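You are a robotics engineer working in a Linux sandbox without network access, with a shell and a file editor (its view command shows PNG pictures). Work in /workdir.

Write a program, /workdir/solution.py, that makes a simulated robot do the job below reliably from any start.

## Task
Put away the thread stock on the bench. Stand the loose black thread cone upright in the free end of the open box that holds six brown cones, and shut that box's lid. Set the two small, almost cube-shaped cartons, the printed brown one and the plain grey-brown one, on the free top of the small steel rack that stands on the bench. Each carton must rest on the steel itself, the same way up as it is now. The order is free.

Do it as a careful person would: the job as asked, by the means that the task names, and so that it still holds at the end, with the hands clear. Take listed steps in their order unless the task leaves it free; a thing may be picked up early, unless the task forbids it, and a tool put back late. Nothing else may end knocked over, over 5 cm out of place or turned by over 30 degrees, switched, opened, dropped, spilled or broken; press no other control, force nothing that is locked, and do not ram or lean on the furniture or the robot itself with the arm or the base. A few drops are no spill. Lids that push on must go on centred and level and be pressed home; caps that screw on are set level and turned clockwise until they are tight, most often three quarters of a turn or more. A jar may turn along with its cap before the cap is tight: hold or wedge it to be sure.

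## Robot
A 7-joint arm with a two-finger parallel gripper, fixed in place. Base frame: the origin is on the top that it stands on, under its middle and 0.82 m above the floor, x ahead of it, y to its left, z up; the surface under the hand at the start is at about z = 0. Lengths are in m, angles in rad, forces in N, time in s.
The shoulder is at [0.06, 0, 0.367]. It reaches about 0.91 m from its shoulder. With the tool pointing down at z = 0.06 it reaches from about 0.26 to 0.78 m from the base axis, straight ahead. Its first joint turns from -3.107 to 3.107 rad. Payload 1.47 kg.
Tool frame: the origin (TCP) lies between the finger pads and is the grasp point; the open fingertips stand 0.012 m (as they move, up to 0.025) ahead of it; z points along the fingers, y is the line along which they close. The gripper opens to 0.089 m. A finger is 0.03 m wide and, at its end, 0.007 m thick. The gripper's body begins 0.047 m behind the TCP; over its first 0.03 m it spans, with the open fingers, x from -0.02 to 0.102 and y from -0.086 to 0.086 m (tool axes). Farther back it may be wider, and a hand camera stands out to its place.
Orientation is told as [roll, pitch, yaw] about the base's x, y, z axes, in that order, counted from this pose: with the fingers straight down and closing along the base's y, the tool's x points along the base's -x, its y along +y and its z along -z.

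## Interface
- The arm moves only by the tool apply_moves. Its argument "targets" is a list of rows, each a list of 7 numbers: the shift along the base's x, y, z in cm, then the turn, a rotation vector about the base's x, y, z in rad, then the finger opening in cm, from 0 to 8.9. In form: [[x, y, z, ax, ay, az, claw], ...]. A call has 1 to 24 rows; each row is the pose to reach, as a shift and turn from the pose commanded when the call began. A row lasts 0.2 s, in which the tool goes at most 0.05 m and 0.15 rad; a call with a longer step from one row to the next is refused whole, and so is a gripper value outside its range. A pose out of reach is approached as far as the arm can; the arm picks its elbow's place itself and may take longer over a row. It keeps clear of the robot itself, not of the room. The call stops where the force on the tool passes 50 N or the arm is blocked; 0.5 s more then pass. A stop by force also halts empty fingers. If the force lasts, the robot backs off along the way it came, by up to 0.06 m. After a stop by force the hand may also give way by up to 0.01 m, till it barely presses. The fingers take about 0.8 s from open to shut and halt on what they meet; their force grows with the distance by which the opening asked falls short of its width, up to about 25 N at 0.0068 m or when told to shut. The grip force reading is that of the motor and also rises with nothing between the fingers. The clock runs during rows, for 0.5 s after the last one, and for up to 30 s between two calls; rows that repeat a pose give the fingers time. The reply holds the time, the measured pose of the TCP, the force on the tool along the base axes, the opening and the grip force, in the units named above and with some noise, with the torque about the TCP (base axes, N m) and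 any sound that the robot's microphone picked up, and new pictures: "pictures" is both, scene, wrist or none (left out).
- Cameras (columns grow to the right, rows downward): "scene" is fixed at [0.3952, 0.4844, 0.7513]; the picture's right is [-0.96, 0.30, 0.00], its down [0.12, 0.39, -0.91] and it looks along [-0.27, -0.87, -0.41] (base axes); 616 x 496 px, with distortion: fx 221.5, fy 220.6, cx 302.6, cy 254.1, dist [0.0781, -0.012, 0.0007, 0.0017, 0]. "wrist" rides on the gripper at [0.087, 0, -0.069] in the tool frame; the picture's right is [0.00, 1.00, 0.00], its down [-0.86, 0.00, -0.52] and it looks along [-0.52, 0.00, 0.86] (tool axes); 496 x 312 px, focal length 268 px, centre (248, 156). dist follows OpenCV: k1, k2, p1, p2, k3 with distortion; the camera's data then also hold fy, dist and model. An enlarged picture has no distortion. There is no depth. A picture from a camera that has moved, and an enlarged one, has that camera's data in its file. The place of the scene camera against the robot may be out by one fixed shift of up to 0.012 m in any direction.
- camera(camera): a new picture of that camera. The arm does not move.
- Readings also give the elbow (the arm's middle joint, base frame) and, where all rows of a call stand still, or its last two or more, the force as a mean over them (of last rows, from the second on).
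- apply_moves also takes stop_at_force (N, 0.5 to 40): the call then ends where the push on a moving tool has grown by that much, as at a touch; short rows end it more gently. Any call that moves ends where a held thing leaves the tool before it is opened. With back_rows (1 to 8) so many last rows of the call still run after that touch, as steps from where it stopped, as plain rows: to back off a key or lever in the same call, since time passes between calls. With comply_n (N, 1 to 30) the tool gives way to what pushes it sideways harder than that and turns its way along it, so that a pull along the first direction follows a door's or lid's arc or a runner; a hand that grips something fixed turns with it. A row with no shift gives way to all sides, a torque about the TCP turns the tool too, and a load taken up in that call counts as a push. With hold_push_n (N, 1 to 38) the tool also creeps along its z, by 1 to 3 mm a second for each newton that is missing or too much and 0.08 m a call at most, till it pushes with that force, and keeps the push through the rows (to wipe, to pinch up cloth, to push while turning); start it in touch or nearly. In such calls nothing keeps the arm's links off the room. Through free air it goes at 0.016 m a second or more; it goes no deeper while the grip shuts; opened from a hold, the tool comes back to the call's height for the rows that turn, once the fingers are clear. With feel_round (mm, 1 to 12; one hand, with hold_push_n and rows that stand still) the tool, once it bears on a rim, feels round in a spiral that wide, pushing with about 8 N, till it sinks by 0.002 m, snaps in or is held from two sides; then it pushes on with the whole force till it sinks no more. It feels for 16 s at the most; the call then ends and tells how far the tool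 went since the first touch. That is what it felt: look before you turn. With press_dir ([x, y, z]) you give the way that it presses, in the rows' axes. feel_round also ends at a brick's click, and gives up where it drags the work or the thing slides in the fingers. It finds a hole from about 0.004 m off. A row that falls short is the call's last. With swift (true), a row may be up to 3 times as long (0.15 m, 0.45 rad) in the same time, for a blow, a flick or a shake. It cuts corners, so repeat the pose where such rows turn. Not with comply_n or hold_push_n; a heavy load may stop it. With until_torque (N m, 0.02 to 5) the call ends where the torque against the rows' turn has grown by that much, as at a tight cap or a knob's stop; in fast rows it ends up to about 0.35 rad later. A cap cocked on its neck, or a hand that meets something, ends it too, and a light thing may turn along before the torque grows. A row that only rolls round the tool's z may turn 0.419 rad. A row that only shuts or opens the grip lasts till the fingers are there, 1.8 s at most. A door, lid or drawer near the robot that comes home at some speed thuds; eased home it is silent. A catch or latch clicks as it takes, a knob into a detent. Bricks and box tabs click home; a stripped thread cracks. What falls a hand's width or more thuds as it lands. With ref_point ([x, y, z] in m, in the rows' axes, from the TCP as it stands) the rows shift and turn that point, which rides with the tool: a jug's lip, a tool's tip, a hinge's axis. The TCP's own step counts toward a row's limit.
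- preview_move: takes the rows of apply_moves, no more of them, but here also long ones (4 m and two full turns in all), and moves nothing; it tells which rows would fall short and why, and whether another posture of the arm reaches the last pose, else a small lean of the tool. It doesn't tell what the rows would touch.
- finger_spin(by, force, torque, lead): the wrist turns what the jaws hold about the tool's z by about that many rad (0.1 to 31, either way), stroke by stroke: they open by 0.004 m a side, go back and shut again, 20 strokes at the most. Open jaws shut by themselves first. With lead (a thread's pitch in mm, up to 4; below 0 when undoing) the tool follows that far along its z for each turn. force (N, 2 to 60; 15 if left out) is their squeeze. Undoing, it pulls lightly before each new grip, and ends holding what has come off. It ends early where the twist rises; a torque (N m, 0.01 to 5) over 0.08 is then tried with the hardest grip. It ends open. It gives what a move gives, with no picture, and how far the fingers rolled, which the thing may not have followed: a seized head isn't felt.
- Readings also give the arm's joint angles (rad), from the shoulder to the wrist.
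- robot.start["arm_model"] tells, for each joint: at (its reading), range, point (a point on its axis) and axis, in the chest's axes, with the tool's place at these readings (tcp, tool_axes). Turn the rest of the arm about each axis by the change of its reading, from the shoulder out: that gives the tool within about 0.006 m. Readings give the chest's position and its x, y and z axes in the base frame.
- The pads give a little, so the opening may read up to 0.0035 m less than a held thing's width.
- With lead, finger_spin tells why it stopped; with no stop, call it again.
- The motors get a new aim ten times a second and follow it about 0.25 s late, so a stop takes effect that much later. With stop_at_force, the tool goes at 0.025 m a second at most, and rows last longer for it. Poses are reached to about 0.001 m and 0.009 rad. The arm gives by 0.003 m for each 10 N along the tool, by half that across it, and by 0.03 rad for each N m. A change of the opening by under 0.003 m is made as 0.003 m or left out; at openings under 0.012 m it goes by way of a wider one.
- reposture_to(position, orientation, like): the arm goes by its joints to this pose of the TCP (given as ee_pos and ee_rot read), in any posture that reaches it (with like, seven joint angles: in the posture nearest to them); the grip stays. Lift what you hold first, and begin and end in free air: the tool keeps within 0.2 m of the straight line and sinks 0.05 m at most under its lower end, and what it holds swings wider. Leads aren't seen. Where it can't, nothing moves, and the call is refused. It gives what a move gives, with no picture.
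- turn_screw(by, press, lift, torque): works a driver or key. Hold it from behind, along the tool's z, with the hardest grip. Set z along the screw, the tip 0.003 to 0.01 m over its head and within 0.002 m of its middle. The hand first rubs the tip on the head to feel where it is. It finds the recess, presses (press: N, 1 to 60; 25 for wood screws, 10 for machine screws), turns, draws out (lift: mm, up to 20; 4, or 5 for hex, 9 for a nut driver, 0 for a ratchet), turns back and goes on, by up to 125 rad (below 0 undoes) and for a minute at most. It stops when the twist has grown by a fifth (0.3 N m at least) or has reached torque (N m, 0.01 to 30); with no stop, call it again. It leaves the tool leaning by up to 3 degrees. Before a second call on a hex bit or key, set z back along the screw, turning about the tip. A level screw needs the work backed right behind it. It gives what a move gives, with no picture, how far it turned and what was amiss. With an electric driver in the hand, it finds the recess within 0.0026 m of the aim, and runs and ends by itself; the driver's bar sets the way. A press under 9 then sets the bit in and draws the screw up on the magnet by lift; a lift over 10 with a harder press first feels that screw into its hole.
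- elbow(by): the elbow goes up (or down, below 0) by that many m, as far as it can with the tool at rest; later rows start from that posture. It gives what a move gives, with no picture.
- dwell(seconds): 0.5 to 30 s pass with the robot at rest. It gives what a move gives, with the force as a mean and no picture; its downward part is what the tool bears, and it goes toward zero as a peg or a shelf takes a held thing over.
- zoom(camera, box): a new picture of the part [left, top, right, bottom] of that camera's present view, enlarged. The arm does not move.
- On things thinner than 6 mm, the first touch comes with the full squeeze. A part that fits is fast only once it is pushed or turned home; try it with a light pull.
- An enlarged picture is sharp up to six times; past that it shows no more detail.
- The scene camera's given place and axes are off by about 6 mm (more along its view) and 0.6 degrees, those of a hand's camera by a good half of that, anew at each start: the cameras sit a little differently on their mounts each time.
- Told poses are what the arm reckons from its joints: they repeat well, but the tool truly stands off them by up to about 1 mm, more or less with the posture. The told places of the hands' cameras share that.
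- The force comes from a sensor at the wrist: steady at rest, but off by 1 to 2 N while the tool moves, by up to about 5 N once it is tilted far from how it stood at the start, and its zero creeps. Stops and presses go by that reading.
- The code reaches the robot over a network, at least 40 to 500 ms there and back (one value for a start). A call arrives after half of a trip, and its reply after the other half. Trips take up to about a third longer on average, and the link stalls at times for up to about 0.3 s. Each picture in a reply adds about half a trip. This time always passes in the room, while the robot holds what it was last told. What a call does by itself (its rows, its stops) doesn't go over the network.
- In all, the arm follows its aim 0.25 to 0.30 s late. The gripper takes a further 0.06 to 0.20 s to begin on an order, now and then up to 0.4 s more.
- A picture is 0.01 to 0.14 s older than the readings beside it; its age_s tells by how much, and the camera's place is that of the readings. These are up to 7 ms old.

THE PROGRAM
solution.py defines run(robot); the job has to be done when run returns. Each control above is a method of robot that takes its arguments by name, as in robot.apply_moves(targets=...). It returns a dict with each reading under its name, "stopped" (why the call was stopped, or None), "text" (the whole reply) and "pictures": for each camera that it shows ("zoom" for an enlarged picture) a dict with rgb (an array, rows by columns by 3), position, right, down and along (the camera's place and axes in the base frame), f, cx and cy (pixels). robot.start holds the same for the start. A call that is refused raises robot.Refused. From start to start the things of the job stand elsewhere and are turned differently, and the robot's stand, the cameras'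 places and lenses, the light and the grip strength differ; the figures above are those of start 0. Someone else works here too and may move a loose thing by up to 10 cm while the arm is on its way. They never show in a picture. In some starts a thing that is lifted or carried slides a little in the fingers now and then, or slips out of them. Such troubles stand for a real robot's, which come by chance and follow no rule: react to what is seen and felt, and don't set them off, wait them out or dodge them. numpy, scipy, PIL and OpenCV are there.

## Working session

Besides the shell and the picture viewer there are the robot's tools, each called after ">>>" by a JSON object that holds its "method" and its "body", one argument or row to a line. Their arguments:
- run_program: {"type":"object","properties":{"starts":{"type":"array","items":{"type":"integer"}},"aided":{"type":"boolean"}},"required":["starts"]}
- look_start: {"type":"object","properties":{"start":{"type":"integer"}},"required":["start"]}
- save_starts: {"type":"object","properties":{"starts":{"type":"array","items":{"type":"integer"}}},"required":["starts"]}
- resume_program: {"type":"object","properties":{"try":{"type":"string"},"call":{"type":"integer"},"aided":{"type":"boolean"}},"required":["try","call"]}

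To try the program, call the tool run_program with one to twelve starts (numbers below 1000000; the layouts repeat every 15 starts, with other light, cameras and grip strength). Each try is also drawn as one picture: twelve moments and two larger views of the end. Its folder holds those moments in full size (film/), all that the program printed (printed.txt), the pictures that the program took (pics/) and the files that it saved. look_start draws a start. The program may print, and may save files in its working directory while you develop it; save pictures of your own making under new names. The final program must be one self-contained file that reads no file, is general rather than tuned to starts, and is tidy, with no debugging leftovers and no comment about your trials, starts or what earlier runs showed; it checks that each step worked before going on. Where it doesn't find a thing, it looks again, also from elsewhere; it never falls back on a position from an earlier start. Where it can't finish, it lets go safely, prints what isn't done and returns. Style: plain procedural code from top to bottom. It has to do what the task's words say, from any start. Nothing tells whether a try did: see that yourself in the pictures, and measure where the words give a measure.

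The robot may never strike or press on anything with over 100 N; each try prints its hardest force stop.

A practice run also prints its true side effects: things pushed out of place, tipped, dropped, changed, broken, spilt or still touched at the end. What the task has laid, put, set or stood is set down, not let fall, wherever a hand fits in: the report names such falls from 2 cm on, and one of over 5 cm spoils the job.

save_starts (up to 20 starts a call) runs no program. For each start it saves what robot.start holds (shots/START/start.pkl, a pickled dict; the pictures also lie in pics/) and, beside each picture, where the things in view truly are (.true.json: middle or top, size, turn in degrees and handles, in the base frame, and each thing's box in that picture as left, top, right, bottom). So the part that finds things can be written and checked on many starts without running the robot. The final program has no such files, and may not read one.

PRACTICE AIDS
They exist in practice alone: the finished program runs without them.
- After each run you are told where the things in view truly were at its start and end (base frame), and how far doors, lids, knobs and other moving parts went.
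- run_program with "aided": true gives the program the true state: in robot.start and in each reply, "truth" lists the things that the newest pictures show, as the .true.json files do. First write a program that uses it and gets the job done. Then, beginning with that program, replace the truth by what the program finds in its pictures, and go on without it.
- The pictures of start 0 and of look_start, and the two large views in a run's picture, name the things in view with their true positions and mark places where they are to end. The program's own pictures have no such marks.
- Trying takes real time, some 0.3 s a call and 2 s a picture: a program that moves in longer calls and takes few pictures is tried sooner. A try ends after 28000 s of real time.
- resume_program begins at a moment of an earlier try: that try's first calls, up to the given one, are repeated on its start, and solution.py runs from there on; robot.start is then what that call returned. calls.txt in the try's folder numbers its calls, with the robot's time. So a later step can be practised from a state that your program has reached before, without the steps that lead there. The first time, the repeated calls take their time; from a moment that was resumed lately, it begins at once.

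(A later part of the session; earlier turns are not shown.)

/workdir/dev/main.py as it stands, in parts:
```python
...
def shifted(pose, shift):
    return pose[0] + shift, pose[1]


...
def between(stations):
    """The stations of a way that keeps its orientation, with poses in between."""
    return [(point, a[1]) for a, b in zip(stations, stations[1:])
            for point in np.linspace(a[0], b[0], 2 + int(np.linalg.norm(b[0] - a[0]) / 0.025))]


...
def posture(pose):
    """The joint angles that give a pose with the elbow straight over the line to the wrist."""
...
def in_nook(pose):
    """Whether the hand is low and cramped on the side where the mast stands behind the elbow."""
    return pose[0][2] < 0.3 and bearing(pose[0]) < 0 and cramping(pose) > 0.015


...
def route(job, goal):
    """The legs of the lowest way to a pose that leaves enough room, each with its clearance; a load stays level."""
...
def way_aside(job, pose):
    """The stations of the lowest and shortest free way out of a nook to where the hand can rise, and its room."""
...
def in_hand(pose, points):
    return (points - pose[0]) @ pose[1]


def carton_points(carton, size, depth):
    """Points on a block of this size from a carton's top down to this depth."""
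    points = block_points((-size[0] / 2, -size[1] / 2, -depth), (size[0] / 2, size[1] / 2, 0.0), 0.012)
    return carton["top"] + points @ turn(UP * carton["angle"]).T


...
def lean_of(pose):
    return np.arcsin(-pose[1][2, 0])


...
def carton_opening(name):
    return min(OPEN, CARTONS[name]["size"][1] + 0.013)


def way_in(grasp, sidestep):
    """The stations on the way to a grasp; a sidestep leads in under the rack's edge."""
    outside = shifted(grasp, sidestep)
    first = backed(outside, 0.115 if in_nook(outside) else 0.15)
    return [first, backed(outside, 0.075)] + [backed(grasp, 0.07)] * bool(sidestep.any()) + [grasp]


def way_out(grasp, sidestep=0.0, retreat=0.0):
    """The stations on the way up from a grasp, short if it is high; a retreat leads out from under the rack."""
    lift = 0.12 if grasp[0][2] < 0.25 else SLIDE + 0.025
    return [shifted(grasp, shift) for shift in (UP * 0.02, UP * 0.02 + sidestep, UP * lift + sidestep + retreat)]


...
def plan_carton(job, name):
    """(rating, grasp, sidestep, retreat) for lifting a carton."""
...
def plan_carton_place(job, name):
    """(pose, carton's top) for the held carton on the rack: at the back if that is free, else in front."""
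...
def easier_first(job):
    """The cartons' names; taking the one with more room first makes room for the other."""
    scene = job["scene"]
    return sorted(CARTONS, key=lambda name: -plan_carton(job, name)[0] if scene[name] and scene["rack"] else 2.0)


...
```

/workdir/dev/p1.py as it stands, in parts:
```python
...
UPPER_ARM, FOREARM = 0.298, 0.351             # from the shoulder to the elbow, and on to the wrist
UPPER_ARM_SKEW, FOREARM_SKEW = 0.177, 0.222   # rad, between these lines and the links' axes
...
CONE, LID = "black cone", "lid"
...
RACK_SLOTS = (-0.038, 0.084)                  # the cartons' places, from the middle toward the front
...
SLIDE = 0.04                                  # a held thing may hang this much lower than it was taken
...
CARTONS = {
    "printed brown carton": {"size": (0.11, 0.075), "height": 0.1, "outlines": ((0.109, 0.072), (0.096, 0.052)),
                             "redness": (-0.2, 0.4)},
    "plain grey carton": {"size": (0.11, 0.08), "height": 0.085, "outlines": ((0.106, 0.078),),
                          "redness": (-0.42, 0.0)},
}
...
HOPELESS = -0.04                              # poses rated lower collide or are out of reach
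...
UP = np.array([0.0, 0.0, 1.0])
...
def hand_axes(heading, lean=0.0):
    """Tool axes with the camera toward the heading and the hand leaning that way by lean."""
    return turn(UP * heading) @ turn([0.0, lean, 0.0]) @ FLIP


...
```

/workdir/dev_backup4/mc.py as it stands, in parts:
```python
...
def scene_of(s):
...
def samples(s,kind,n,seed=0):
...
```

```bash
cd /workdir; cat > dev/d33.py <<'E'
import sys; sys.path.insert(0,'dev')
from mc import *
def fold(p):
    J=posture(p); return -UPPER_ARM*np.sin(J[1]+UPPER_ARM_SKEW) if -2.3<J[0]<-0.5 else 0.0
def nominal(s):
    base=scene_of(s); base['box']['lid']=0.0; base[CONE]=None
    order=easier_first({'scene':base,'failed poses':[]})
    for k in (0,1):
        sc=copy.deepcopy(base)
        if k: sc[order[0]]={'top':sc['rack']['top']+sc['rack']['front']*RACK_SLOTS[0]+UP*0.095,'angle':sc['rack']['angle']+np.pi/2}
        yield order[k],{'scene':sc,'failed poses':[]}
n=int(sys.argv[1])
for s in map(int,sys.argv[2:]):
    for i,(name,job) in enumerate(list(nominal(s))+list(samples(s,'carton',n))):
        r,grasp,side,ret=plan_carton(job,name)
        if r<HOPELESS: continue
        c=job['scene'][name]; kind=CARTONS[name]; pts=carton_points(c,kind['size'],kind['height'])
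        job['pose']=(job['scene']['box']['top']+UP*0.16,hand_axes(1.57)); job['opening']=carton_opening(name); job['held']=None
        job['reading']={'joint angles':posture(job['pose'])}
        goal=way_in(grasp,side)[0]; t=time.time()
        w,room=way_aside(job,goal) if in_nook(goal) else ([],None); dt=time.time()-t
        legs=route(job,w[-1] if w else goal)
        e=f"in: {(w[-1][0].round(2) if w else ('NONE' if in_nook(goal) else None))} room {room} {dt:.1f}s fold {max([fold(p) for p in between(w)]+[0]):.3f} {max(fold(p) for l,_ in legs for p in l):.3f} {min(m for _,m in legs)}"
        way=way_out(grasp,side,ret); job['pose']=way[-1]; job['opening']=kind['size'][1]-0.005
        job['held']={'name':name,'points':in_hand(grasp,np.vstack([pts,pts-UP*SLIDE])),'grasp':grasp}
        nook=in_nook(job['pose']); t=time.time(); w,room=way_aside(job,job['pose']) if nook else ([],None); dt=time.time()-t
        if w: job['pose']=w[-1]
        job['reading']={'joint angles':posture(job['pose'])}
        place,_=plan_carton_place(job,name)
        try: legs=route(job,shifted(place,UP*(SLIDE+0.025)))
        except Setback as x: print('NO WAY',c['top']); continue
        o=f"out: {(w[-1][0].round(2) if w else ('NONE' if nook else None))} room {room} {dt:.1f}s fold {max([fold(p) for p in between(w)]+[0]):.3f} {max(fold(p) for l,_ in legs for p in l):.3f} {min(m for _,m in legs)}"
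        print(s,'nom' if i<2 else '   ',name[:5],c['top'][:2].round(3),f'r {r:.3f} lean {lean_of(grasp):.1f}',e,'|',o,flush=True)
E
(timeout 560 python3 dev/d33.py 12 0 2 7 > /tmp/a.txt 2>&1 &) ; timeout 560 python3 dev/d33.py 12 11 12 14 > /tmp/b.txt 2>&1; sleep 20; cat /tmp/a.txt /tmp/b.txt
```

```text
0 nom print [ 0.162 -0.22 ] r 0.018 lean -0.0 in: [ 0.23 -0.26  0.19] room 0.01 0.4s fold 0.120 0.078 0.014 | out: [ 0.23 -0.26  0.2 ] room 0.01 0.4s fold 0.125 0.115 0.014
0 nom plain [ 0.04  -0.218] r 0.007 lean -0.0 in: [ 0.28 -0.22  0.18] room 0.01 0.5s fold 0.140 0.020 0.03 | out: [ 0.28 -0.22  0.18] room 0.01 0.5s fold 0.146 0.117 0.02
0     print [ 0.252 -0.211] r 0.019 lean -0.0 in: None room None 0.0s fold 0.000 0.093 0.03 | out: None room None 0.0s fold 0.000 0.142 0.02
0     plain [ 0.123 -0.254] r 0.006 lean -0.0 in: [ 0.22 -0.25  0.18] room 0.01 0.4s fold 0.076 0.028 0.02 | out: [ 0.22 -0.25  0.18] room 0.01 0.4s fold 0.082 0.125 0.02
0     print [ 0.194 -0.261] r 0.002 lean 0.1 in: [ 0.25 -0.27  0.19] room 0.01 0.4s fold 0.089 0.036 0.02 | out: [ 0.25 -0.26  0.2 ] room 0.01 0.4s fold 0.080 0.126 0.02
0     print [ 0.246 -0.231] r 0.019 lean -0.0 in: None room None 0.0s fold 0.000 0.080 0.02 | out: None room None 0.0s fold 0.000 0.131 0.02
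0     plain [ 0.014 -0.283] r -0.017 lean 0.1 in: [ 0.23 -0.28  0.17] room 0.006 0.5s fold 0.072 0.049 0.006 | out: [ 0.21 -0.28  0.18] room 0.006 0.5s fold 0.077 0.126 0.006
0     print [ 0.209 -0.259] r 0.003 lean -0.1 in: [ 0.28 -0.24  0.19] room 0.01 0.3s fold 0.099 0.030 0.02 | out: [0.37 0.06 0.2 ] room 0.01 0.8s fold 0.159 0.088 0.014
0     plain [ 0.058 -0.277] r -0.002 lean 0.1 in: [ 0.24 -0.27  0.17] room 0.01 0.5s fold 0.092 0.021 0.02 | out: [ 0.24 -0.27  0.18] room 0.01 0.4s fold 0.098 0.124 0.014
0     print [ 0.226 -0.17 ] r 0.018 lean -0.0 in: [ 0.23 -0.25  0.19] room 0.01 0.3s fold 0.127 0.091 0.014 | out: [ 0.23 -0.25  0.2 ] room 0.01 0.3s fold 0.132 0.127 0.02
0     plain [ 0.137 -0.221] r 0.008 lean -0.0 in: [ 0.28 -0.21  0.18] room 0.01 0.3s fold 0.130 0.028 0.03 | out: [ 0.28 -0.21  0.18] room 0.01 0.4s fold 0.136 0.125 0.02
0     print [ 0.255 -0.212] r 0.019 lean -0.0 in: None room None 0.0s fold 0.000 0.090 0.03 | out: None room None 0.0s fold 0.000 0.139 0.02
0     plain [ 0.095 -0.234] r 0.002 lean -0.1 in: [ 0.2  -0.25  0.17] room 0.01 0.3s fold 0.069 0.031 0.014 | out: [ 0.17 -0.25  0.18] room 0.01 0.3s fold 0.090 0.125 0.014
2 nom print [ 0.182 -0.218] r 0.017 lean -0.0 in: [ 0.23 -0.25  0.19] room 0.01 0.4s fold 0.109 0.042 0.02 | out: [ 0.22 -0.26  0.2 ] room 0.01 0.4s fold 0.114 0.119 0.01
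2 nom plain [ 0.039 -0.218] r 0.007 lean -0.0 in: [ 0.28 -0.22  0.18] room 0.01 0.6s fold 0.141 0.021 0.03 | out: [ 0.28 -0.22  0.18] room 0.01 0.3s fold 0.147 0.118 0.02
2     print [ 0.249 -0.175] r 0.018 lean -0.0 in: [ 0.31 -0.17  0.19] room 0.01 0.3s fold 0.099 0.041 0.03 | out: [ 0.31 -0.17  0.2 ] room 0.01 0.3s fold 0.104 0.123 0.01
2     print [ 0.163 -0.27 ] r 0.001 lean -0.0 in: [ 0.26 -0.23  0.19] room 0.01 0.4s fold 0.106 0.038 0.03 | out: [ 0.24 -0.25  0.2 ] room 0.01 0.4s fold 0.111 0.118 0.01
2     plain [ 0.087 -0.285] r -0.004 lean 0.1 in: [ 0.25 -0.26  0.17] room 0.01 0.3s fold 0.095 0.020 0.03 | out: [ 0.27 -0.25  0.18] room 0.01 0.5s fold 0.114 0.118 0.02
2     print [ 0.218 -0.284] r -0.004 lean 0.2 in: None room None 0.0s fold 0.000 -0.004 0.03 | out: None room None 0.0s fold 0.000 0.070 0.01
2     plain [ 0.046 -0.288] r -0.006 lean 0.1 in: [ 0.25 -0.27  0.17] room 0.01 0.4s fold 0.091 0.014 0.02 | out: [ 0.25 -0.26  0.18] room 0.01 0.5s fold 0.111 0.126 0.014
2     print [ 0.21  -0.166] r 0.014 lean 0.1 in: [ 0.25 -0.22  0.19] room 0.01 0.4s fold 0.120 0.046 0.03 | out: [ 0.29 -0.17  0.2 ] room 0.01 0.4s fold 0.135 0.126 0.014
2     plain [ 0.13  -0.207] r 0.013 lean -0.0 in: [ 0.29 -0.21  0.18] room 0.01 0.4s fold 0.141 0.021 0.03 | out: [ 0.29 -0.21  0.18] room 0.01 0.4s fold 0.147 0.118 0.014
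2     print [ 0.242 -0.232] r 0.018 lean -0.0 in: None room None 0.0s fold 0.000 0.082 0.03 | out: None room None 0.0s fold 0.000 0.133 0.02
2     plain [ 0.119 -0.257] r 0.006 lean -0.0 in: [ 0.22 -0.26  0.18] room 0.01 0.3s fold 0.074 0.028 0.014 | out: [ 0.22 -0.26  0.18] room 0.01 0.5s fold 0.079 0.124 0.02
2     print [ 0.223 -0.184] r 0.018 lean -0.0 in: [ 0.24 -0.24  0.19] room 0.01 0.4s fold 0.115 0.045 0.03 | out: [ 0.24 -0.24  0.2 ] room 0.01 0.4s fold 0.120 0.126 0.02
2     plain [ 0.097 -0.216] r 0.006 lean -0.0 in: [ 0.28 -0.22  0.18] room 0.01 0.4s fold 0.140 0.025 0.03 | out: [ 0.28 -0.22  0.18] room 0.01 0.4s fold 0.146 0.121 0.02
7 nom plain [ 0.211 -0.238] r 0.015 lean -0.0 in: [ 0.22 -0.26  0.18] room 0.01 0.4s fold 0.052 0.121 0.01 | out: [ 0.22 -0.26  0.18] room 0.01 0.4s fold 0.057 0.126 0.01
7 nom print [ 0.225 -0.095] r 0.000 lean -0.2 in: [ 0.25 -0.18  0.19] room 0.01 0.4s fold 0.088 0.119 0.014 | out: [ 0.25 -0.19  0.2 ] room 0.01 0.3s fold 0.118 0.142 0.01
7     plain [ 0.144 -0.305] r 0.011 lean 0.1 in: None room None 0.0s fold 0.000 0.123 0.014 | out: None room None 0.0s fold 0.000 0.121 0.014
7     print [ 0.235 -0.031] r -0.007 lean -0.2 in: [0.33 0.03 0.19] room 0.01 0.4s fold 0.000 0.000 0.03 | out: [ 0.23 -0.19  0.2 ] room 0.01 0.5s fold 0.121 0.147 0.02
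7     plain [ 0.302 -0.235] r 0.005 lean 0.2 in: [ 0.27 -0.26  0.21] room 0.01 0.3s fold 0.089 0.124 0.02 | out: [ 0.24 -0.29  0.18] room 0.01 0.4s fold 0.060 0.119 0.014
7     print [ 0.222 -0.023] r -0.010 lean -0.3 in: [0.3  0.01 0.18] room 0.006 0.3s fold 0.000 0.000 0.02 | out: [ 0.22 -0.18  0.2 ] room 0.006 0.5s fold 0.095 0.176 0.02
7     plain [ 0.116 -0.271] r 0.017 lean -0.0 in: [ 0.09 -0.3   0.18] room 0.01 0.4s fold 0.058 0.124 0.014 | out: [ 0.09 -0.3   0.18] room 0.01 0.3s fold 0.063 0.126 0.014
7     print [ 0.268 -0.027] r -0.001 lean 0.1 in: [0.34 0.03 0.19] room 0.002 0.4s fold 0.000 0.000 0.014 | out: [0.34 0.01 0.24] room 0.01 1.3s fold 0.000 0.025 0.014
7     plain [ 0.284 -0.221] r -0.012 lean -0.0 in: [ 0.23 -0.25  0.18] room 0.006 0.4s fold 0.067 0.121 0.006 | out: [ 0.23 -0.25  0.18] room 0.006 0.4s fold 0.073 0.126 0.006
7     print [ 0.255 -0.016] r -0.001 lean 0.2 in: [0.31 0.   0.19] room 0.01 0.4s fold 0.000 0.000 0.01 | out: [ 0.31 -0.02  0.24] room 0.01 1.0s fold 0.000 0.024 0.01
7     plain [ 0.176 -0.202] r -0.003 lean -0.0 in: [ 0.18 -0.28  0.18] room 0.01 0.4s fold 0.118 0.120 0.014 | out: [ 0.18 -0.28  0.18] room 0.01 0.3s fold 0.124 0.122 0.014
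7     print [ 0.26  -0.043] r -0.006 lean -0.1 in: [0.36 0.04 0.19] room 0.01 0.3s fold 0.000 0.000 0.02 | out: [ 0.26 -0.2   0.2 ] room 0.01 0.4s fold 0.099 0.120 0.01
7     plain [ 0.118 -0.244] r 0.017 lean -0.0 in: [ 0.1  -0.3   0.18] room 0.01 0.3s fold 0.092 0.120 0.014 | out: [ 0.1  -0.3   0.18] room 0.01 0.3s fold 0.097 0.122 0.014
7     print [ 0.222 -0.15 ] r 0.012 lean -0.0 in: [ 0.25 -0.25  0.19] room 0.01 0.4s fold 0.153 0.114 0.014 | out: [ 0.25 -0.25  0.2 ] room 0.01 0.3s fold 0.158 0.117 0.02
11 nom print [ 0.159 -0.218] r 0.009 lean -0.0 in: [ 0.28 -0.21  0.19] room 0.01 0.4s fold 0.138 0.043 0.03 | out: [ 0.28 -0.21  0.2 ] room 0.01 0.3s fold 0.143 0.125 0.02
11 nom plain [ 0.039 -0.218] r 0.007 lean -0.0 in: [ 0.28 -0.22  0.18] room 0.01 0.4s fold 0.140 0.021 0.03 | out: [ 0.28 -0.22  0.18] room 0.01 0.4s fold 0.146 0.118 0.02
11     print [ 0.21  -0.164] r 0.015 lean 0.1 in: [ 0.24 -0.23  0.19] room 0.01 0.4s fold 0.110 0.036 0.014 | out: [ 0.24 -0.22  0.2 ] room 0.01 0.3s fold 0.129 0.124 0.014
11     plain [ 0.095 -0.208] r 0.001 lean -0.1 in: [ 0.16 -0.26  0.17] room 0.01 0.4s fold 0.104 0.083 0.01 | out: [ 0.18 -0.26  0.18] room 0.01 0.4s fold 0.126 0.119 0.01
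11     print [ 0.21  -0.194] r 0.018 lean -0.0 in: [ 0.25 -0.24  0.19] room 0.01 0.4s fold 0.116 0.041 0.02 | out: [ 0.25 -0.24  0.2 ] room 0.01 0.4s fold 0.121 0.122 0.02
11     print [ 0.18  -0.144] r -0.005 lean 0.2 in: [ 0.27 -0.19  0.19] room 0.01 0.4s fold 0.104 0.034 0.03 | out: [ 0.25 -0.2   0.2 ] room 0.004 0.4s fold 0.136 0.117 0.01
11     plain [ 0.069 -0.307] r -0.015 lean 0.1 in: [ 0.23 -0.28  0.17] room 0.01 0.5s fold 0.079 0.041 0.014 | out: [ 0.27 -0.25  0.18] room 0.01 0.8s fold 0.129 0.123 0.02
11     print [ 0.215 -0.262] r 0.016 lean -0.0 in: None room None 0.0s fold 0.000 0.070 0.03 | out: None room None 0.0s fold 0.000 0.123 0.02
11     plain [ 0.011 -0.272] r -0.033 lean 0.1 in: [ 0.27 -0.24  0.17] room 0.01 0.4s fold 0.132 0.021 0.03 | out: [ 0.27 -0.25  0.18] room 0.01 0.4s fold 0.121 0.117 0.02
11     print [ 0.137 -0.282] r -0.007 lean 0.1 in: [ 0.19 -0.3   0.19] room 0.01 0.4s fold 0.076 0.069 0.01 | out: [ 0.22 -0.28  0.2 ] room 0.01 0.4s fold 0.081 0.125 0.01
11     plain [ 0.02  -0.268] r -0.009 lean -0.0 in: [-0.08 -0.27  0.18] room 0.01 0.5s fold 0.065 0.125 0.014 | out: [ 0.2  -0.27  0.18] room 0.01 0.5s fold 0.075 0.125 0.01
11     print [ 0.249 -0.204] r 0.015 lean -0.0 in: [ 0.29 -0.2   0.19] room 0.01 0.4s fold 0.072 0.038 0.03 | out: [ 0.29 -0.2   0.2 ] room 0.01 0.3s fold 0.077 0.120 0.014
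11     plain [ 0.128 -0.203] r 0.008 lean -0.0 in: [ 0.29 -0.21  0.18] room 0.01 0.3s fold 0.131 0.016 0.03 | out: [ 0.32 -0.16  0.18] room 0.01 0.4s fold 0.137 0.118 0.01
12 nom print [ 0.16  -0.219] r 0.014 lean -0.0 in: [ 0.22 -0.28  0.19] room 0.01 0.4s fold 0.123 0.027 0.014 | out: [ 0.22 -0.28  0.2 ] room 0.01 0.3s fold 0.128 0.110 0.014
12 nom plain [ 0.005 -0.205] r 0.010 lean 0.1 in: [ 0.25 -0.21  0.17] room 0.01 1.0s fold 0.124 0.023 0.03 | out: [ 0.18 -0.25  0.18] room 0.006 0.4s fold 0.138 0.125 0.014
12     print [ 0.133 -0.268] r -0.005 lean 0.3 in: [-0.07 -0.23  0.18] room 0.01 0.5s fold 0.125 0.120 0.03 | out: [ 0.28 -0.27  0.24] room 0.01 1.1s fold 0.171 0.121 0.014
12     plain [ 0.036 -0.244] r 0.016 lean -0.0 in: [ 0.24 -0.24  0.18] room 0.01 0.4s fold 0.102 0.030 0.02 | out: [ 0.24 -0.24  0.22] room 0.01 1.2s fold 0.144 0.126 0.014
12     print [ 0.209 -0.18 ] r 0.017 lean -0.0 in: [ 0.23 -0.26  0.19] room 0.01 0.3s fold 0.133 0.037 0.03 | out: [ 0.21 -0.28  0.2 ] room 0.01 0.3s fold 0.138 0.110 0.014
12     plain [ 0.096 -0.236] r 0.012 lean -0.0 in: [ 0.26 -0.24  0.18] room 0.01 0.4s fold 0.108 0.023 0.03 | out: [ 0.37 -0.08  0.18] room 0.01 0.9s fold 0.139 0.087 0.014
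12     print [ 0.208 -0.27 ] r 0.013 lean 0.2 in: None room None 0.0s fold 0.000 0.005 0.03 | out: None room None 0.0s fold 0.000 0.083 0.014
12     plain [ 0.027 -0.285] r -0.002 lean 0.2 in: [-0.1  -0.28  0.17] room 0.01 0.5s fold 0.103 0.125 0.014 | out: [ 0.31 -0.24  0.22] room 0.01 1.0s fold 0.196 0.124 0.014
12     print [ 0.229 -0.245] r 0.017 lean -0.0 in: None room None 0.0s fold 0.000 0.078 0.03 | out: None room None 0.0s fold 0.000 0.130 0.006
12     plain [ 0.001 -0.302] r -0.005 lean -0.5 in: None room None 0.0s fold 0.000 0.085 0.014 | out: NONE room 0.0 0.9s fold 0.000 0.161 0.014
12     print [ 0.22  -0.264] r 0.015 lean 0.1 in: None room None 0.0s fold 0.000 0.045 0.03 | out: None room None 0.0s fold 0.000 0.107 0.02
12     plain [-0.026 -0.279] r 0.002 lean 0.1 in: [-0.09 -0.27  0.17] room 0.01 0.4s fold 0.058 0.127 0.014 | out: [ 0.27 -0.26  0.22] room 0.01 1.1s fold 0.145 0.115 0.014
12     print [ 0.216 -0.177] r 0.017 lean -0.0 in: [ 0.22 -0.26  0.19] room 0.01 0.4s fold 0.130 0.045 0.03 | out: [ 0.22 -0.26  0.2 ] room 0.01 0.4s fold 0.135 0.126 0.02
12     plain [ 0.076 -0.272] r -0.001 lean 0.1 in: [ 0.27 -0.25  0.17] room 0.01 0.6s fold 0.101 0.014 0.03 | out: [ 0.28 -0.25  0.22] room 0.01 1.0s fold 0.152 0.117 0.014
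14 nom print [ 0.23  -0.214] r 0.018 lean -0.0 in: [ 0.25 -0.25  0.19] room 0.01 0.4s fold 0.078 0.076 0.01 | out: [ 0.25 -0.25  0.2 ] room 0.01 0.5s fold 0.083 0.114 0.014
14 nom plain [ 0.039 -0.219] r 0.002 lean -0.0 in: [ 0.28 -0.22  0.18] room 0.006 0.5s fold 0.140 0.020 0.03 | out: [ 0.28 -0.22  0.18] room 0.006 0.4s fold 0.146 0.117 0.02
14     print [ 0.263 -0.274] r 0.010 lean 0.1 in: None room None 0.0s fold 0.000 -0.012 0.02 | out: None room None 0.0s fold 0.000 0.056 0.014
14     plain [ 0.092 -0.282] r -0.004 lean -0.0 in: [ 0.21 -0.26  0.18] room 0.01 0.4s fold 0.074 0.066 0.014 | out: [ 0.25 -0.24  0.18] room 0.01 0.5s fold 0.107 0.120 0.014
14     print [ 0.151 -0.253] r 0.009 lean -0.0 in: [ 0.25 -0.24  0.19] room 0.01 0.5s fold 0.136 0.041 0.014 | out: [ 0.25 -0.24  0.2 ] room 0.006 0.4s fold 0.141 0.123 0.02
14     plain [ 0.103 -0.23 ] r 0.002 lean -0.0 in: [ 0.22 -0.26  0.18] room 0.01 0.4s fold 0.115 0.024 0.014 | out: [ 0.22 -0.26  0.18] room 0.01 0.6s fold 0.121 0.121 0.01
14     print [ 0.204 -0.259] r -0.009 lean 0.4 in: None room None 0.0s fold 0.000 -0.048 0.03 | out: None room None 0.0s fold 0.000 0.058 -0.01
14     plain [ 0.079 -0.261] r 0.005 lean -0.0 in: [ 0.22 -0.26  0.18] room 0.01 0.3s fold 0.077 0.025 0.014 | out: [ 0.22 -0.26  0.18] room 0.01 0.4s fold 0.083 0.121 0.02
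14     print [ 0.231 -0.273] r -0.008 lean 0.3 in: None room None 0.0s fold 0.000 -0.057 0.03 | out: None room None 0.0s fold 0.000 0.035 0.0
14     plain [ 0.033 -0.278] r 0.000 lean -0.0 in: [-0.09 -0.27  0.18] room 0.01 0.4s fold 0.066 0.120 0.014 | out: [ 0.25 -0.26  0.18] room 0.01 0.5s fold 0.087 0.106 0.01
14     print [ 0.274 -0.135] r 0.019 lean -0.0 in: [ 0.33 -0.14  0.19] room 0.01 0.4s fold 0.105 0.000 0.03 | out: [ 0.33 -0.14  0.2 ] room 0.01 0.3s fold 0.110 0.100 0.02
14     print [ 0.182 -0.192] r 0.015 lean 0.1 in: [ 0.24 -0.23  0.19] room 0.01 0.4s fold 0.114 0.039 0.02 | out: [ 0.21 -0.24  0.2 ] room 0.01 0.4s fold 0.129 0.125 0.01
14     plain [ 0.085 -0.253] r 0.003 lean -0.0 in: [ 0.23 -0.25  0.18] room 0.01 0.4s fold 0.087 0.028 0.02 | out: [ 0.23 -0.25  0.18] room 0.01 0.3s fold 0.092 0.125 0.02
```

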